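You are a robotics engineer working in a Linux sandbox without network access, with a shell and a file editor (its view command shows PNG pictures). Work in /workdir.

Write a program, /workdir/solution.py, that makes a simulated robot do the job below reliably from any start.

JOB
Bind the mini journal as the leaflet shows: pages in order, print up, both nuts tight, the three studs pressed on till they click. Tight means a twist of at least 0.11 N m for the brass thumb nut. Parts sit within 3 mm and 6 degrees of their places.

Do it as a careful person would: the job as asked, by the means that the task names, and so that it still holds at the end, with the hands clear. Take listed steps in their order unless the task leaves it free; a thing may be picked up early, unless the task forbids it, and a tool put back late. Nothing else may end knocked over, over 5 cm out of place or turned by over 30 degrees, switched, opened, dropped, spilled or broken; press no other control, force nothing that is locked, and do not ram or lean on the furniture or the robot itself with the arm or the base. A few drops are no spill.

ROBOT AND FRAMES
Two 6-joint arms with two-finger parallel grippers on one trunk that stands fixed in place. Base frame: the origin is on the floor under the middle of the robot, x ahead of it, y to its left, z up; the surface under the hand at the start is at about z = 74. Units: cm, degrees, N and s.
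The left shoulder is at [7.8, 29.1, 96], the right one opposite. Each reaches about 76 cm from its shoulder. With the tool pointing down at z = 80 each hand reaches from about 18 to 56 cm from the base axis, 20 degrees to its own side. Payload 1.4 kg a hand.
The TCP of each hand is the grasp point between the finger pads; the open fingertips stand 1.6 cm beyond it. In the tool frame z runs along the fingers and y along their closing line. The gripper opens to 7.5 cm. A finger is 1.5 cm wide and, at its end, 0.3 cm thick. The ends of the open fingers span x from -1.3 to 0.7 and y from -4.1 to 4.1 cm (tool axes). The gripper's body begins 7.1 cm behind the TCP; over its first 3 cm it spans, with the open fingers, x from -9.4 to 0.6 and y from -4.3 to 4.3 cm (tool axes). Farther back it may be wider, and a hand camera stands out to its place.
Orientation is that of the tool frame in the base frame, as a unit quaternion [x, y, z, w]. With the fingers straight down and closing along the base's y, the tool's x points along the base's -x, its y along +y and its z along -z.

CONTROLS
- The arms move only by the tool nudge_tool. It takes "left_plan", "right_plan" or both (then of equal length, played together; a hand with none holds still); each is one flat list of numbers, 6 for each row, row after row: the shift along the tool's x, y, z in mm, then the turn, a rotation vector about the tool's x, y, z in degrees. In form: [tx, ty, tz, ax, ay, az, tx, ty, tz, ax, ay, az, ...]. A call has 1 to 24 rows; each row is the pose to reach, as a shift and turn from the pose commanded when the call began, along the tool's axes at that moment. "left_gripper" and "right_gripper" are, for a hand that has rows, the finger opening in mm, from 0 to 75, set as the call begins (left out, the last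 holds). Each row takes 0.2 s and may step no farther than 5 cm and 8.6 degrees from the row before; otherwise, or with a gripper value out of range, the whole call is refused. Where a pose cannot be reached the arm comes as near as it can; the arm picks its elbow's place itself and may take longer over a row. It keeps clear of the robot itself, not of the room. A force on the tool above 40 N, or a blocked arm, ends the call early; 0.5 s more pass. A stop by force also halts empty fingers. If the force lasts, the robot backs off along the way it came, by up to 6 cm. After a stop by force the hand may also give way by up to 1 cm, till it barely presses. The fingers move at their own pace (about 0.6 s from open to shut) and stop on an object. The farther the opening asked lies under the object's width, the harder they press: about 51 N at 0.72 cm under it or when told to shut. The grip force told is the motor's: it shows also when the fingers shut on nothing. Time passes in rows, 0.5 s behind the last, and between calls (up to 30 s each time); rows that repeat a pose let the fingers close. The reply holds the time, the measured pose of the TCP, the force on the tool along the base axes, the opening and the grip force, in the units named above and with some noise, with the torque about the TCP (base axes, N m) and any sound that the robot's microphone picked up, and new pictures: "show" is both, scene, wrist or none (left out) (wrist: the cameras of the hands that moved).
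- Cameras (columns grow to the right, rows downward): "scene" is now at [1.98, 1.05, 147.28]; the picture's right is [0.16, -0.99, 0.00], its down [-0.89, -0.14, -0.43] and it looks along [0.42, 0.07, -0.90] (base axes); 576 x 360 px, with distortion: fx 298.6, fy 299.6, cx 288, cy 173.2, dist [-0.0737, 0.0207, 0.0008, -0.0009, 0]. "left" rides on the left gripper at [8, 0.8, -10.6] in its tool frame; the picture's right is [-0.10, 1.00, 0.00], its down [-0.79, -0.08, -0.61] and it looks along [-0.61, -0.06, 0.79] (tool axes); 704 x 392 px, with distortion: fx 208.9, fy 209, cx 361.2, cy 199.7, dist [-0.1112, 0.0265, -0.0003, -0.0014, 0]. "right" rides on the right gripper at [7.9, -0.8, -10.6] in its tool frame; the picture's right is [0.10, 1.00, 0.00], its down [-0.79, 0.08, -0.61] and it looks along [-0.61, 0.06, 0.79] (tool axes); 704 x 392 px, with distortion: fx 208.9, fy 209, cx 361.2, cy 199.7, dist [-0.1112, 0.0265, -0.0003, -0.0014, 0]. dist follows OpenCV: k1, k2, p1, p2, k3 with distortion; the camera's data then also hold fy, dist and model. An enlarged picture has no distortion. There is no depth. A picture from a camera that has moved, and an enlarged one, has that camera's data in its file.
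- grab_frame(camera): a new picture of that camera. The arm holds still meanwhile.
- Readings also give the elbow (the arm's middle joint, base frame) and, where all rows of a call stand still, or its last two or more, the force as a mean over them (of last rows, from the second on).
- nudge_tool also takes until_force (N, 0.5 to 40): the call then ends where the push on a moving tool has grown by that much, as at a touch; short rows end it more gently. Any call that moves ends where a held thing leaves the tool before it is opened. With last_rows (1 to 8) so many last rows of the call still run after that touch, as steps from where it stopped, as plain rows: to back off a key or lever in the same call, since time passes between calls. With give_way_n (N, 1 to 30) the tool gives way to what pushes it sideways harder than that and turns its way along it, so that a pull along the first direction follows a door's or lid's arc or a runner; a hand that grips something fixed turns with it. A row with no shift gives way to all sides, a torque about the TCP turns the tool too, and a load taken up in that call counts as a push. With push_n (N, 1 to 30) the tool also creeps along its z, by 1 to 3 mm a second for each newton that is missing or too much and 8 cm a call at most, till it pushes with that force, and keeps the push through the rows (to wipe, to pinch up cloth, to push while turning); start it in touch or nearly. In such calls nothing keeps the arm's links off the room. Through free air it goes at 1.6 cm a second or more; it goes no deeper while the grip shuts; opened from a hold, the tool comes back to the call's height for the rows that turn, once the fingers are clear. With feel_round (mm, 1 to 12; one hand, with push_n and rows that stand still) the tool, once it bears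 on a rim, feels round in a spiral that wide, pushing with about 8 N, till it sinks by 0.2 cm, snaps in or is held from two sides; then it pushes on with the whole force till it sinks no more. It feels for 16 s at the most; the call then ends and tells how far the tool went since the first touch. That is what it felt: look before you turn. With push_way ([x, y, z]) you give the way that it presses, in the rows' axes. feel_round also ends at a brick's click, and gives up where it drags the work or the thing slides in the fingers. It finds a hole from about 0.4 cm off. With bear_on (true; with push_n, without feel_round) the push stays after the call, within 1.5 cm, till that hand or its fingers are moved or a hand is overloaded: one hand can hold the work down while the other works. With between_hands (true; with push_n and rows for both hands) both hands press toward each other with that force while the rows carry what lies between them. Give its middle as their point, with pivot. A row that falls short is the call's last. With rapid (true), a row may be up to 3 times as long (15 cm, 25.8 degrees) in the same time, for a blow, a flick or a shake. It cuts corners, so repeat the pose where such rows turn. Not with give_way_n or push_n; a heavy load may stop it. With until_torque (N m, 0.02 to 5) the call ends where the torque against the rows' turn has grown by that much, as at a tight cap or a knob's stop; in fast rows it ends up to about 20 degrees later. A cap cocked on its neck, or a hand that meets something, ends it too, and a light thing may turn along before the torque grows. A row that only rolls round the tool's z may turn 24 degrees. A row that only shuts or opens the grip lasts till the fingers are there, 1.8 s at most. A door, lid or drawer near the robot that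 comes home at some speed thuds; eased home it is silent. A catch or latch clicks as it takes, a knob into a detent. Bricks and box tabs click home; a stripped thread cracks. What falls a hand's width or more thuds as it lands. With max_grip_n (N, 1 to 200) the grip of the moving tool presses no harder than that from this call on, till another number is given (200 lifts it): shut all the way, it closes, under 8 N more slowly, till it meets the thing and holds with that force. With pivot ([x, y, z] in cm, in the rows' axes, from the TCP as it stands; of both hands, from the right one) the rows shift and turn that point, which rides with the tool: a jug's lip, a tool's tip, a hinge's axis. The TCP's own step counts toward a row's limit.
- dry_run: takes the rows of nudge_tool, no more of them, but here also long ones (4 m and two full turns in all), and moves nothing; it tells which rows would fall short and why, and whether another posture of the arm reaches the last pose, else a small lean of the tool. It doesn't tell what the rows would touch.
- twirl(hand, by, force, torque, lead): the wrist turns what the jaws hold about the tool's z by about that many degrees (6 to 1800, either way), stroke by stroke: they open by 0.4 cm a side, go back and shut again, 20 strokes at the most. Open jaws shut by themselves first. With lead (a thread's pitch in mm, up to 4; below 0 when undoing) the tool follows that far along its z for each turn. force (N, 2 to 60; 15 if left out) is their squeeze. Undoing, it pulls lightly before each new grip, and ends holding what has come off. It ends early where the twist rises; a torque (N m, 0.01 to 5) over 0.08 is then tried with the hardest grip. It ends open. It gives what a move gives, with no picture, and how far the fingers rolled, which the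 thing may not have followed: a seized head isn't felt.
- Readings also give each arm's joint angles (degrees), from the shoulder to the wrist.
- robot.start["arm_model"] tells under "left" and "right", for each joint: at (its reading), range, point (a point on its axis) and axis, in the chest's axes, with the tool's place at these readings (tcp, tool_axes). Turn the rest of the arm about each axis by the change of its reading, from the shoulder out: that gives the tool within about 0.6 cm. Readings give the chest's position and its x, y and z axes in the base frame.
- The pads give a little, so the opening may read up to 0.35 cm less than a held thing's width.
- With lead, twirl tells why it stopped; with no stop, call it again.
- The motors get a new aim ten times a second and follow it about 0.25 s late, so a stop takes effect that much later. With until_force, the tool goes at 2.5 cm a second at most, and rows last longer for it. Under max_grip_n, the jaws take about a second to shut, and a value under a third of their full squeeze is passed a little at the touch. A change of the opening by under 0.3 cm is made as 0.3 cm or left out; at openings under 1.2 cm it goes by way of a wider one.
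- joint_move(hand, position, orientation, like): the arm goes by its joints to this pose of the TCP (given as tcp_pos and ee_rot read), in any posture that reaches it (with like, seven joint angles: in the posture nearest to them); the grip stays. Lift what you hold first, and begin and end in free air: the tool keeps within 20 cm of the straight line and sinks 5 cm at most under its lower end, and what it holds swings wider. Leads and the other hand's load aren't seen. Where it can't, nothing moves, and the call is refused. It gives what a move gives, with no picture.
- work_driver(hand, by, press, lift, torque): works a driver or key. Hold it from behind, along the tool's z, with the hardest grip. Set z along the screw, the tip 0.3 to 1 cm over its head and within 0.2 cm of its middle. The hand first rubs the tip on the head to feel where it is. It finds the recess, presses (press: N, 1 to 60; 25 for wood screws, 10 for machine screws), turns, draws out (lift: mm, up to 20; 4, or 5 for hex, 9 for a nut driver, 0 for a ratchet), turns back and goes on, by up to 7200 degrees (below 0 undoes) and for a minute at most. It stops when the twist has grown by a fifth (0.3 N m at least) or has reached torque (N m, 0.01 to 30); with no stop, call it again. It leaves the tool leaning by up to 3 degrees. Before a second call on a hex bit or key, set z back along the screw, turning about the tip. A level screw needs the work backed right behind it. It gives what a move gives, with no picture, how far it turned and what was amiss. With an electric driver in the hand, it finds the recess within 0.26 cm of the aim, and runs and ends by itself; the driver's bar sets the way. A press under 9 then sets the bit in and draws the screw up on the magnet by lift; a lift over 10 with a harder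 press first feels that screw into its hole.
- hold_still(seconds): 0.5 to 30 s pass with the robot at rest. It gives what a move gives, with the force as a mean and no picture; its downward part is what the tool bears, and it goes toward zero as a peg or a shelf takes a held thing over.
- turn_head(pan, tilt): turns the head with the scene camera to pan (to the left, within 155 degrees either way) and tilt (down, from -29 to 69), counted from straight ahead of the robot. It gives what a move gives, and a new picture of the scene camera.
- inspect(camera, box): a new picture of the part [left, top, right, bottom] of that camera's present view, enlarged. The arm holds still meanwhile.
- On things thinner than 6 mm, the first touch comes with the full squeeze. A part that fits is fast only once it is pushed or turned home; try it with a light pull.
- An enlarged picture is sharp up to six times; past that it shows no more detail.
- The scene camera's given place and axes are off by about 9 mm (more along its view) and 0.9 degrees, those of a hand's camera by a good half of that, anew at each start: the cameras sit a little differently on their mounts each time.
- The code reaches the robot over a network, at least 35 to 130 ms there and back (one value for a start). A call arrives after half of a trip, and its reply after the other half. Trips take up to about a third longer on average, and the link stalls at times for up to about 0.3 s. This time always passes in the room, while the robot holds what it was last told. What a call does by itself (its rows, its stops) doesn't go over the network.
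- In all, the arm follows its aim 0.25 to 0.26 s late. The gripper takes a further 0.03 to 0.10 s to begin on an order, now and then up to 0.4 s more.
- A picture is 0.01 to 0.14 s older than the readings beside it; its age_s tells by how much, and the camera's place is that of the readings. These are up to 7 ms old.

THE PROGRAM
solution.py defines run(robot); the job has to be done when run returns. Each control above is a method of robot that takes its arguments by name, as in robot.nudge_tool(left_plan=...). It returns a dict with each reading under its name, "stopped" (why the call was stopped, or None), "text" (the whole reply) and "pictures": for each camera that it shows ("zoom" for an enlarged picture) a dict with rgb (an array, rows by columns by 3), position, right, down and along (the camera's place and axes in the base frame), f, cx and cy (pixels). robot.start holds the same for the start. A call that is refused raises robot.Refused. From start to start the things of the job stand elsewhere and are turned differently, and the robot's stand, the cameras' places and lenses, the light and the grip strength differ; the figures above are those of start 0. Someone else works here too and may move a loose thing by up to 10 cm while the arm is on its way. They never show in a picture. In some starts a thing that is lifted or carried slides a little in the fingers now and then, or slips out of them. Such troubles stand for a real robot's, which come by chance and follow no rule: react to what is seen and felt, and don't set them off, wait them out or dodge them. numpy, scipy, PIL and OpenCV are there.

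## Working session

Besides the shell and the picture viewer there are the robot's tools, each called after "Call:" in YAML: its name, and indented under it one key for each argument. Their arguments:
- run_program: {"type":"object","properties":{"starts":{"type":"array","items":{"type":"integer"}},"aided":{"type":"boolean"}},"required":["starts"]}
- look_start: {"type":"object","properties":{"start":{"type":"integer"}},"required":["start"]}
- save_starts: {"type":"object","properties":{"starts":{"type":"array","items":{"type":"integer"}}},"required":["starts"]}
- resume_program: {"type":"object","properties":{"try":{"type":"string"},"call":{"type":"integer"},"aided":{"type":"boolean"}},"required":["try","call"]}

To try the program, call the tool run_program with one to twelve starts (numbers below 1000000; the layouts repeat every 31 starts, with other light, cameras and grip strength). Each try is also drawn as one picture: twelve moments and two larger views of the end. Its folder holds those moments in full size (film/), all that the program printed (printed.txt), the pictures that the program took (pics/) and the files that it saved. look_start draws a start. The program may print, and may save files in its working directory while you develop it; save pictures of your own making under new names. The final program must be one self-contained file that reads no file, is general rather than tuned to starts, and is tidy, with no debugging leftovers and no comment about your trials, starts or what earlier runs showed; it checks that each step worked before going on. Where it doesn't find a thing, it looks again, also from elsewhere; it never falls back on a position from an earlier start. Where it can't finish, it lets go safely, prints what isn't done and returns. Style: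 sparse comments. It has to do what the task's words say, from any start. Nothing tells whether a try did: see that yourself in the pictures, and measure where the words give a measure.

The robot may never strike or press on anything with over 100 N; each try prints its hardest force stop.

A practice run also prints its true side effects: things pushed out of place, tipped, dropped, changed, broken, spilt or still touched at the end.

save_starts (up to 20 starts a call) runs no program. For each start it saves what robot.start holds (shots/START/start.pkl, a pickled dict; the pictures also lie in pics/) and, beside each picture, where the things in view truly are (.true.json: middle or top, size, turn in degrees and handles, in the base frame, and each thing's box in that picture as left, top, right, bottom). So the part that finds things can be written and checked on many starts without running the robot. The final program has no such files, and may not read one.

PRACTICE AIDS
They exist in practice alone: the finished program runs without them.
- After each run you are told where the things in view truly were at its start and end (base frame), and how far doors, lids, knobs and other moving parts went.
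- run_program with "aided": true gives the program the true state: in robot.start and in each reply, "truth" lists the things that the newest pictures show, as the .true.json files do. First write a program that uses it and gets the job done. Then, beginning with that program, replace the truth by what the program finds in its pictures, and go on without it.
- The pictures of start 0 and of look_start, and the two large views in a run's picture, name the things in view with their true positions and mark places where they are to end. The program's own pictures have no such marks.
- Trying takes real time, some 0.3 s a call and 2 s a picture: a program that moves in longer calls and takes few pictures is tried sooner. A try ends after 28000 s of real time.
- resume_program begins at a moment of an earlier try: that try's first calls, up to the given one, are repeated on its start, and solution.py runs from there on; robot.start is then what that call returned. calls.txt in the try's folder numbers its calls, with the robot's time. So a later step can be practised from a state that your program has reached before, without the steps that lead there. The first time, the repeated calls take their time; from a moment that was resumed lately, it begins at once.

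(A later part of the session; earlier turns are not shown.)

View /workdir/pics/m.png

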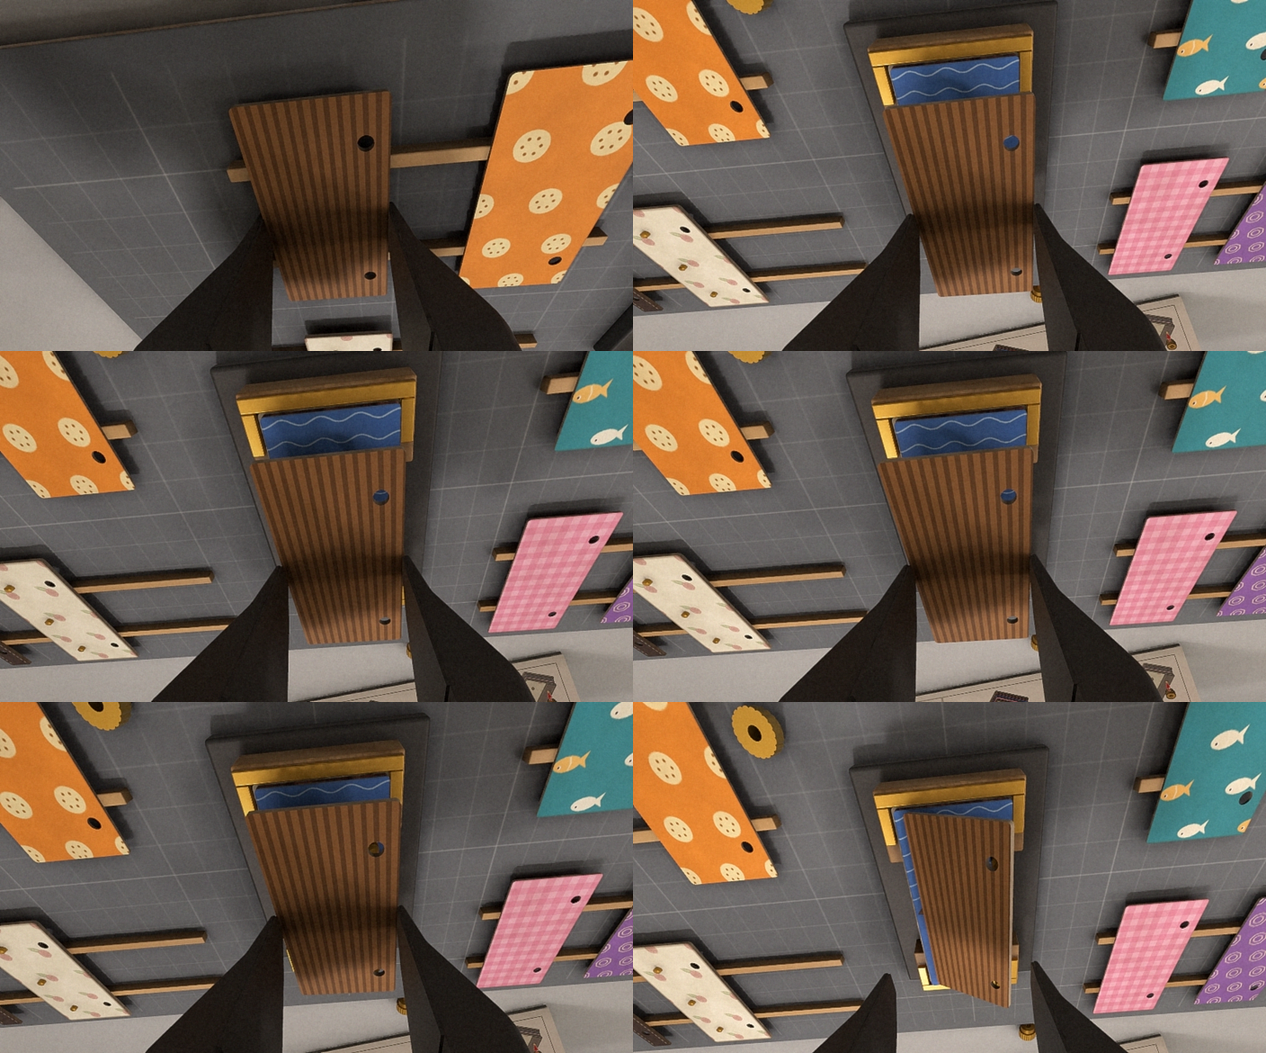

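```bash
cd /workdir && ls && wc -l src/*.py && cat build.sh dbg.py tl.py
```

```text
__pycache__
build.sh
cams.pkl
dbg.py
e1.py
e2.py
e3.py
e4.py
e5.py
e6.py
e7.py
grid.py
kin.py
last.sh
layouts.pkl
lib0.py
mont.py
old
pics
runs
shots
solution.py
src
start0
t1.py
t10.py
t11.py
t12.py
t13.py
t14.py
t15.py
t16.py
t17.py
t18.py
t19.py
t2.py
t20.py
t21.py
t22.py
t23.py
t24.py
t3.py
t4.py
t5.py
t6.py
t7.py
t8.py
t9.py
tab.py
tab2.py
tab3.py
tl.py
v26.pkl
v34.pkl
vis0.py
x1.py
   96 src/a_base.py
  224 src/b_view.py
  288 src/c_hand.py
   34 src/c_search.py
  255 src/d_things.py
   50 src/g_room.py
  171 src/h_bench.py
  123 src/i_sheets.py
 1241 total
#!/bin/bash
# build.sh [exp.py [RUNNO CALL]]; lines ending in #D are dropped from the final build
cd /workdir
if [ -n "$1" ]; then cat src/[a-y]_*.py $1 dbg.py > solution.py; else cat src/[a-z]_*.py | grep -v '#D$' > solution.py; fi
if [ -n "$2" ]; then echo "RESUME = ($3, '$(base64 -w0 runs/$(printf %03d $((10#$2)))_*/ck_$3.bin)')" >> solution.py; fi
python3 -m py_compile solution.py


import base64, io, pickle, sys, traceback, zlib

RESUME = None


def freeze(obj, robot):
    class P(pickle.Pickler):
        def persistent_id(self, o):
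            if o is robot:
                return "robot"
            if isinstance(o, type) and globals().get(o.__name__) is o and o.__name__ not in ("Rotation",):
                return "class " + o.__name__
            if isinstance(o, np.ndarray) and o.size > 60000:
                return "big"
    f = io.BytesIO()
    P(f).dump(obj)
    return zlib.compress(f.getvalue())


def thaw(data, robot):
    class U(pickle.Unpickler):
        def persistent_load(self, k):
            return robot if k == "robot" else None if k == "big" else globals()[k[6:]]
    return U(io.BytesIO(zlib.decompress(data))).load()


class Spy:
    def __init__(self, robot, first=0):
        self.robot, self.start, self.Refused = robot, robot.start, robot.Refused
        self.log = [("start", {}, self.lean(robot.start))]
        self.out = open("dbg.txt", "w")
        self.t, self.first = 0, first

    def lean(self, r):
        return {a: ({c: {x: y for x, y in p.items() if x != "rgb"} for c, p in b.items()} if a == "pictures" else b) for a, b in r.items()}

    def __getattr__(self, name):
        def call(**k):
            try:
                r = getattr(self.robot, name)(**k)
            except self.Refused as e:
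                self.log.append((name, k, {"refused": str(e)}))
                self.say("REFUSED", name, str(e)[:200])
                raise
            self.t = r.get("time_s", self.t)
            self.log.append((name, k, self.lean(r)))
            return r
        return call

    def say(self, *a):
        with np.printoptions(precision=2, suppress=True, linewidth=200):
            print(f"[{self.first + len(self.log) - 1} {self.t:.0f}]", *[round(float(x), 2) if isinstance(x, (float, np.floating)) else x for x in a], file=self.out, flush=True)

    def mark(self, obj):
        n = self.first + len(self.log) - 1
        open(f"ck_{n}.bin", "wb").write(freeze(obj, self))
        self.say("CHECKPOINT", n)

    def truth(self, name):
        for _, _, r in self.log[::-1]:
            t = r.get("truth")
            t = t["things"] if isinstance(t, dict) else t or []
            t = [x for x in t if name in x["name"]]
            if t:
                return [(x["centre"], x["yaw"], x["tilt"]) for x in t]


def run(robot):
    global say, mark
    spy = Spy(robot, RESUME[0] if RESUME else 0)
    say, mark = spy.say, spy.mark
    seen, plain = {}, View.__init__

    def noting(view, picture):
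        plain(view, picture)
        seen[spy.first + len(spy.log) - 1] = view.__dict__
        for k in list(seen)[-40:-39]:
            seen[k] = dict(seen[k], rgb=None)
    View.__init__ = noting
    try:
        if RESUME:
            again(spy, thaw(base64.b64decode(RESUME[1]), spy))
        else:
            main(spy)
    except Exception:
        say(traceback.format_exc())
        print("EXC", traceback.format_exc().splitlines()[-1])
    finally:
        pickle.dump(spy.log, open("log.pkl", "wb"))
        pickle.dump({k: dict(v, rgb=None) for k, v in seen.items()}, open("views.pkl", "wb"))
import glob,json,pickle,time,sys
from PIL import Image
for f in sorted(glob.glob('/workdir/src/[a-y]_*.py')): exec(compile(open(f).read(),f,'exec'))
np.set_printoptions(linewidth=200,suppress=True,precision=2)
def loadpic(f):
    p=json.load(open(f+'.json')); p['rgb']=np.array(Image.open(f+'.png').convert('RGB')); return p
def rundir(n):
    if n=='last': return sorted(glob.glob('/workdir/runs/*'))[-1]
    a=str(n).split('_')
    return glob.glob(f'/workdir/runs/{int(a[0]):03d}_'+('start'+a[1] if len(a)>1 else '*'))[0]
def show(ims,cols=2,name='m'):
    ims=[np.clip(i,0,255).astype(np.uint8) for i in ims]
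    h=max(i.shape[0] for i in ims);w=max(i.shape[1] for i in ims)
    W=np.zeros((h*((len(ims)+cols-1)//cols),w*cols,3),np.uint8)
    for k,i in enumerate(ims): W[k//cols*h:k//cols*h+i.shape[0],k%cols*w:k%cols*w+i.shape[1]]=i if i.ndim==3 else i[...,None]
    Image.fromarray(W).save(f'/workdir/pics/{name}.png')
class Done(BaseException): pass
class Replay:
    class Refused(Exception): pass
    def __init__(self,n,stop=None):
        d=rundir(n); self.d=d; self.log=pickle.load(open(d+'/log.pkl','rb')); self.i=0; self.stop=stop
        self.files=sorted(glob.glob(d+'/pics/*.png'),key=lambda f:(int(f.split('/')[-1].split('_')[0]),f))
        self.at={}; k=0
        for i,(name,_,r) in enumerate(self.log):
            n=len(r.get('pictures',{})); self.at[i]={f.split('_')[-1][:-4]:f for f in self.files[k:k+n]}; k+=n
        self.start=self.reply(0)
        import re; m=re.search(r'^RESUME = \((\d+)',open(d+'/solution.py').read(),re.M); self.first=int(m.group(1)) if m else 0
    def reply(self,i):
        r=dict(self.log[i][2])
        if 'pictures' in r: r['pictures']={c:dict(p,rgb=np.array(Image.open(self.at[i][c]).convert('RGB'))) for c,p in r['pictures'].items()}
        return r
    def say(self,*a): print(f'[{self.i}]',*[round(float(x),2) if isinstance(x,(float,np.floating)) else x for x in a])
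    def truth(self,name):
        for _,_,r in self.log[self.i::-1]:
            t=r.get('truth'); t=t['things'] if isinstance(t,dict) else t or []
            t=[x for x in t if name in x['name']]
            if t: return [(x['centre'],x['yaw'],x['tilt']) for x in t]
    def __getattr__(self,name):
        def call(**k):
            self.i+=1
            if self.i>=len(self.log) or (self.stop and self.i>self.stop): raise Done('end')
            if self.log[self.i][0]!=name: raise Done(f'diverged at {self.i}: {name} vs {self.log[self.i][0]}')
            return self.reply(self.i)
        return call
def draw_sheet(v,s,T,im=None):
    im=np.ascontiguousarray(v.rgb.copy()) if im is None else im
    m,w,g=s.debug
    for p,a,b in zip(m,w,g):
        if a>0 and v.inside(p): cv2.circle(im,(int(p[0]*16),int(p[1]*16)),20,(0,255,0) if b else (255,0,255),-1,cv2.LINE_AA,4)
    return im
SLOT={'red':(-7.5,23),'yellow':(7.5,-14),'blue':(7.5,32),'brown':(-7.5,-23),'pink':(7.5,14),'green':(-7.5,32),'orange':(-7.5,-14),'purple':(7.5,23),'teal':(-7.5,14),'cover':(7.5,-23),'spine':(7.5,-31.5)}
exec(compile(open('/workdir/dbg.py').read(),'dbg.py','exec'))
def ck(n,call,robot=None): return thaw(open(rundir(n)+f'/ck_{call}.bin','rb').read(),robot)
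def asview(d):
    v=View.__new__(View); v.__dict__.update(d); return v
def crop(v,T,r,size=300,draw=None):
    c=v.project(T[:3,3]); R=r*v.f[0]/norm(T[:3,3]-v.T[:3,3]); s=size/2/R
    M=np.array([[s,0,size/2-s*c[0]],[0,s,size/2-s*c[1]]]); im=cv2.warpAffine(v.rgb,M,(size,size),flags=cv2.INTER_CUBIC)
    for pts,col in draw or []:
        for p in pts@M[:,:2].T+M[:,2]:
            if np.abs(p).max()<2000: cv2.circle(im,(int(p[0]*16),int(p[1]*16)),14,col,-1,cv2.LINE_AA,4)
    return im
def draw_round(v,r,T,size=300,zoom=1.7):
    f=r.marks(v,T,0.08)
    return crop(v,T,zoom*max(r.radius,r.height/2),size,[(v.project(carry(T,a[0])),(0,255,255)) for a in f]+[(a[2][a[3]>0],(255,0,255)) for a in f])
def rerun(n,stop=None,hook=None,quiet=True):
    """Replays a run's own experiment with the present sources; returns (robot, locals of interest)."""
    global say,mark
    R=Replay(n,stop and stop-Replay(n).first); src=open(R.d+'/solution.py').read()
    i=src.index('\ndef main(robot)') if '\ndef main(robot)' in src else src.index('\ndef again(robot'); j=src.index('import base64')
    exec(compile(src[i:j],'exp','exec'),globals())
    say=(lambda *a:None) if quiet else R.say; mark=lambda o:None
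    old=Bench.__init__
    def init(self,r): old(self,r); R.bench=self
    Bench.__init__=init
    try:
        if R.first:
            import re,base64
            st=thaw(base64.b64decode(re.search(r"^RESUME = \(\d+, '(.*)'\)",src,re.M).group(1)),R); R.bench=st; again(R,st)
        else: main(R)
    except Done as e: print('replay:',e)
    except Trouble as e: print('replay trouble:',e)
    Bench.__init__=old; say=R.say
    return R
def draw_marks(v,thing,T,span=4):
    im=np.ascontiguousarray(v.rgb.copy()); p,_,e,out,found,w=thing.marks(v,T,span,True)
    for a in v.project(carry(T,p)):
        if v.inside(a): cv2.circle(im,(int(a[0]*16),int(a[1]*16)),12,(0,255,255),-1,cv2.LINE_AA,4)
    for a in found[w>0]:
        if v.inside(a): cv2.circle(im,(int(a[0]*16),int(a[1]*16)),12,(255,0,255),-1,cv2.LINE_AA,4)
    return im
_runs={}
def getview(n,call):
    if n not in _runs: _runs[n]=(Replay(n),pickle.load(open(rundir(n)+'/views.pkl','rb')))
    R,V=_runs[n]; call=max(k for k in V if k<=call); v=asview(V[call])
    v.rgb=np.array(Image.open(list(R.at[call-R.first].values())[0]).convert('RGB')).astype(np.float32); return v
```

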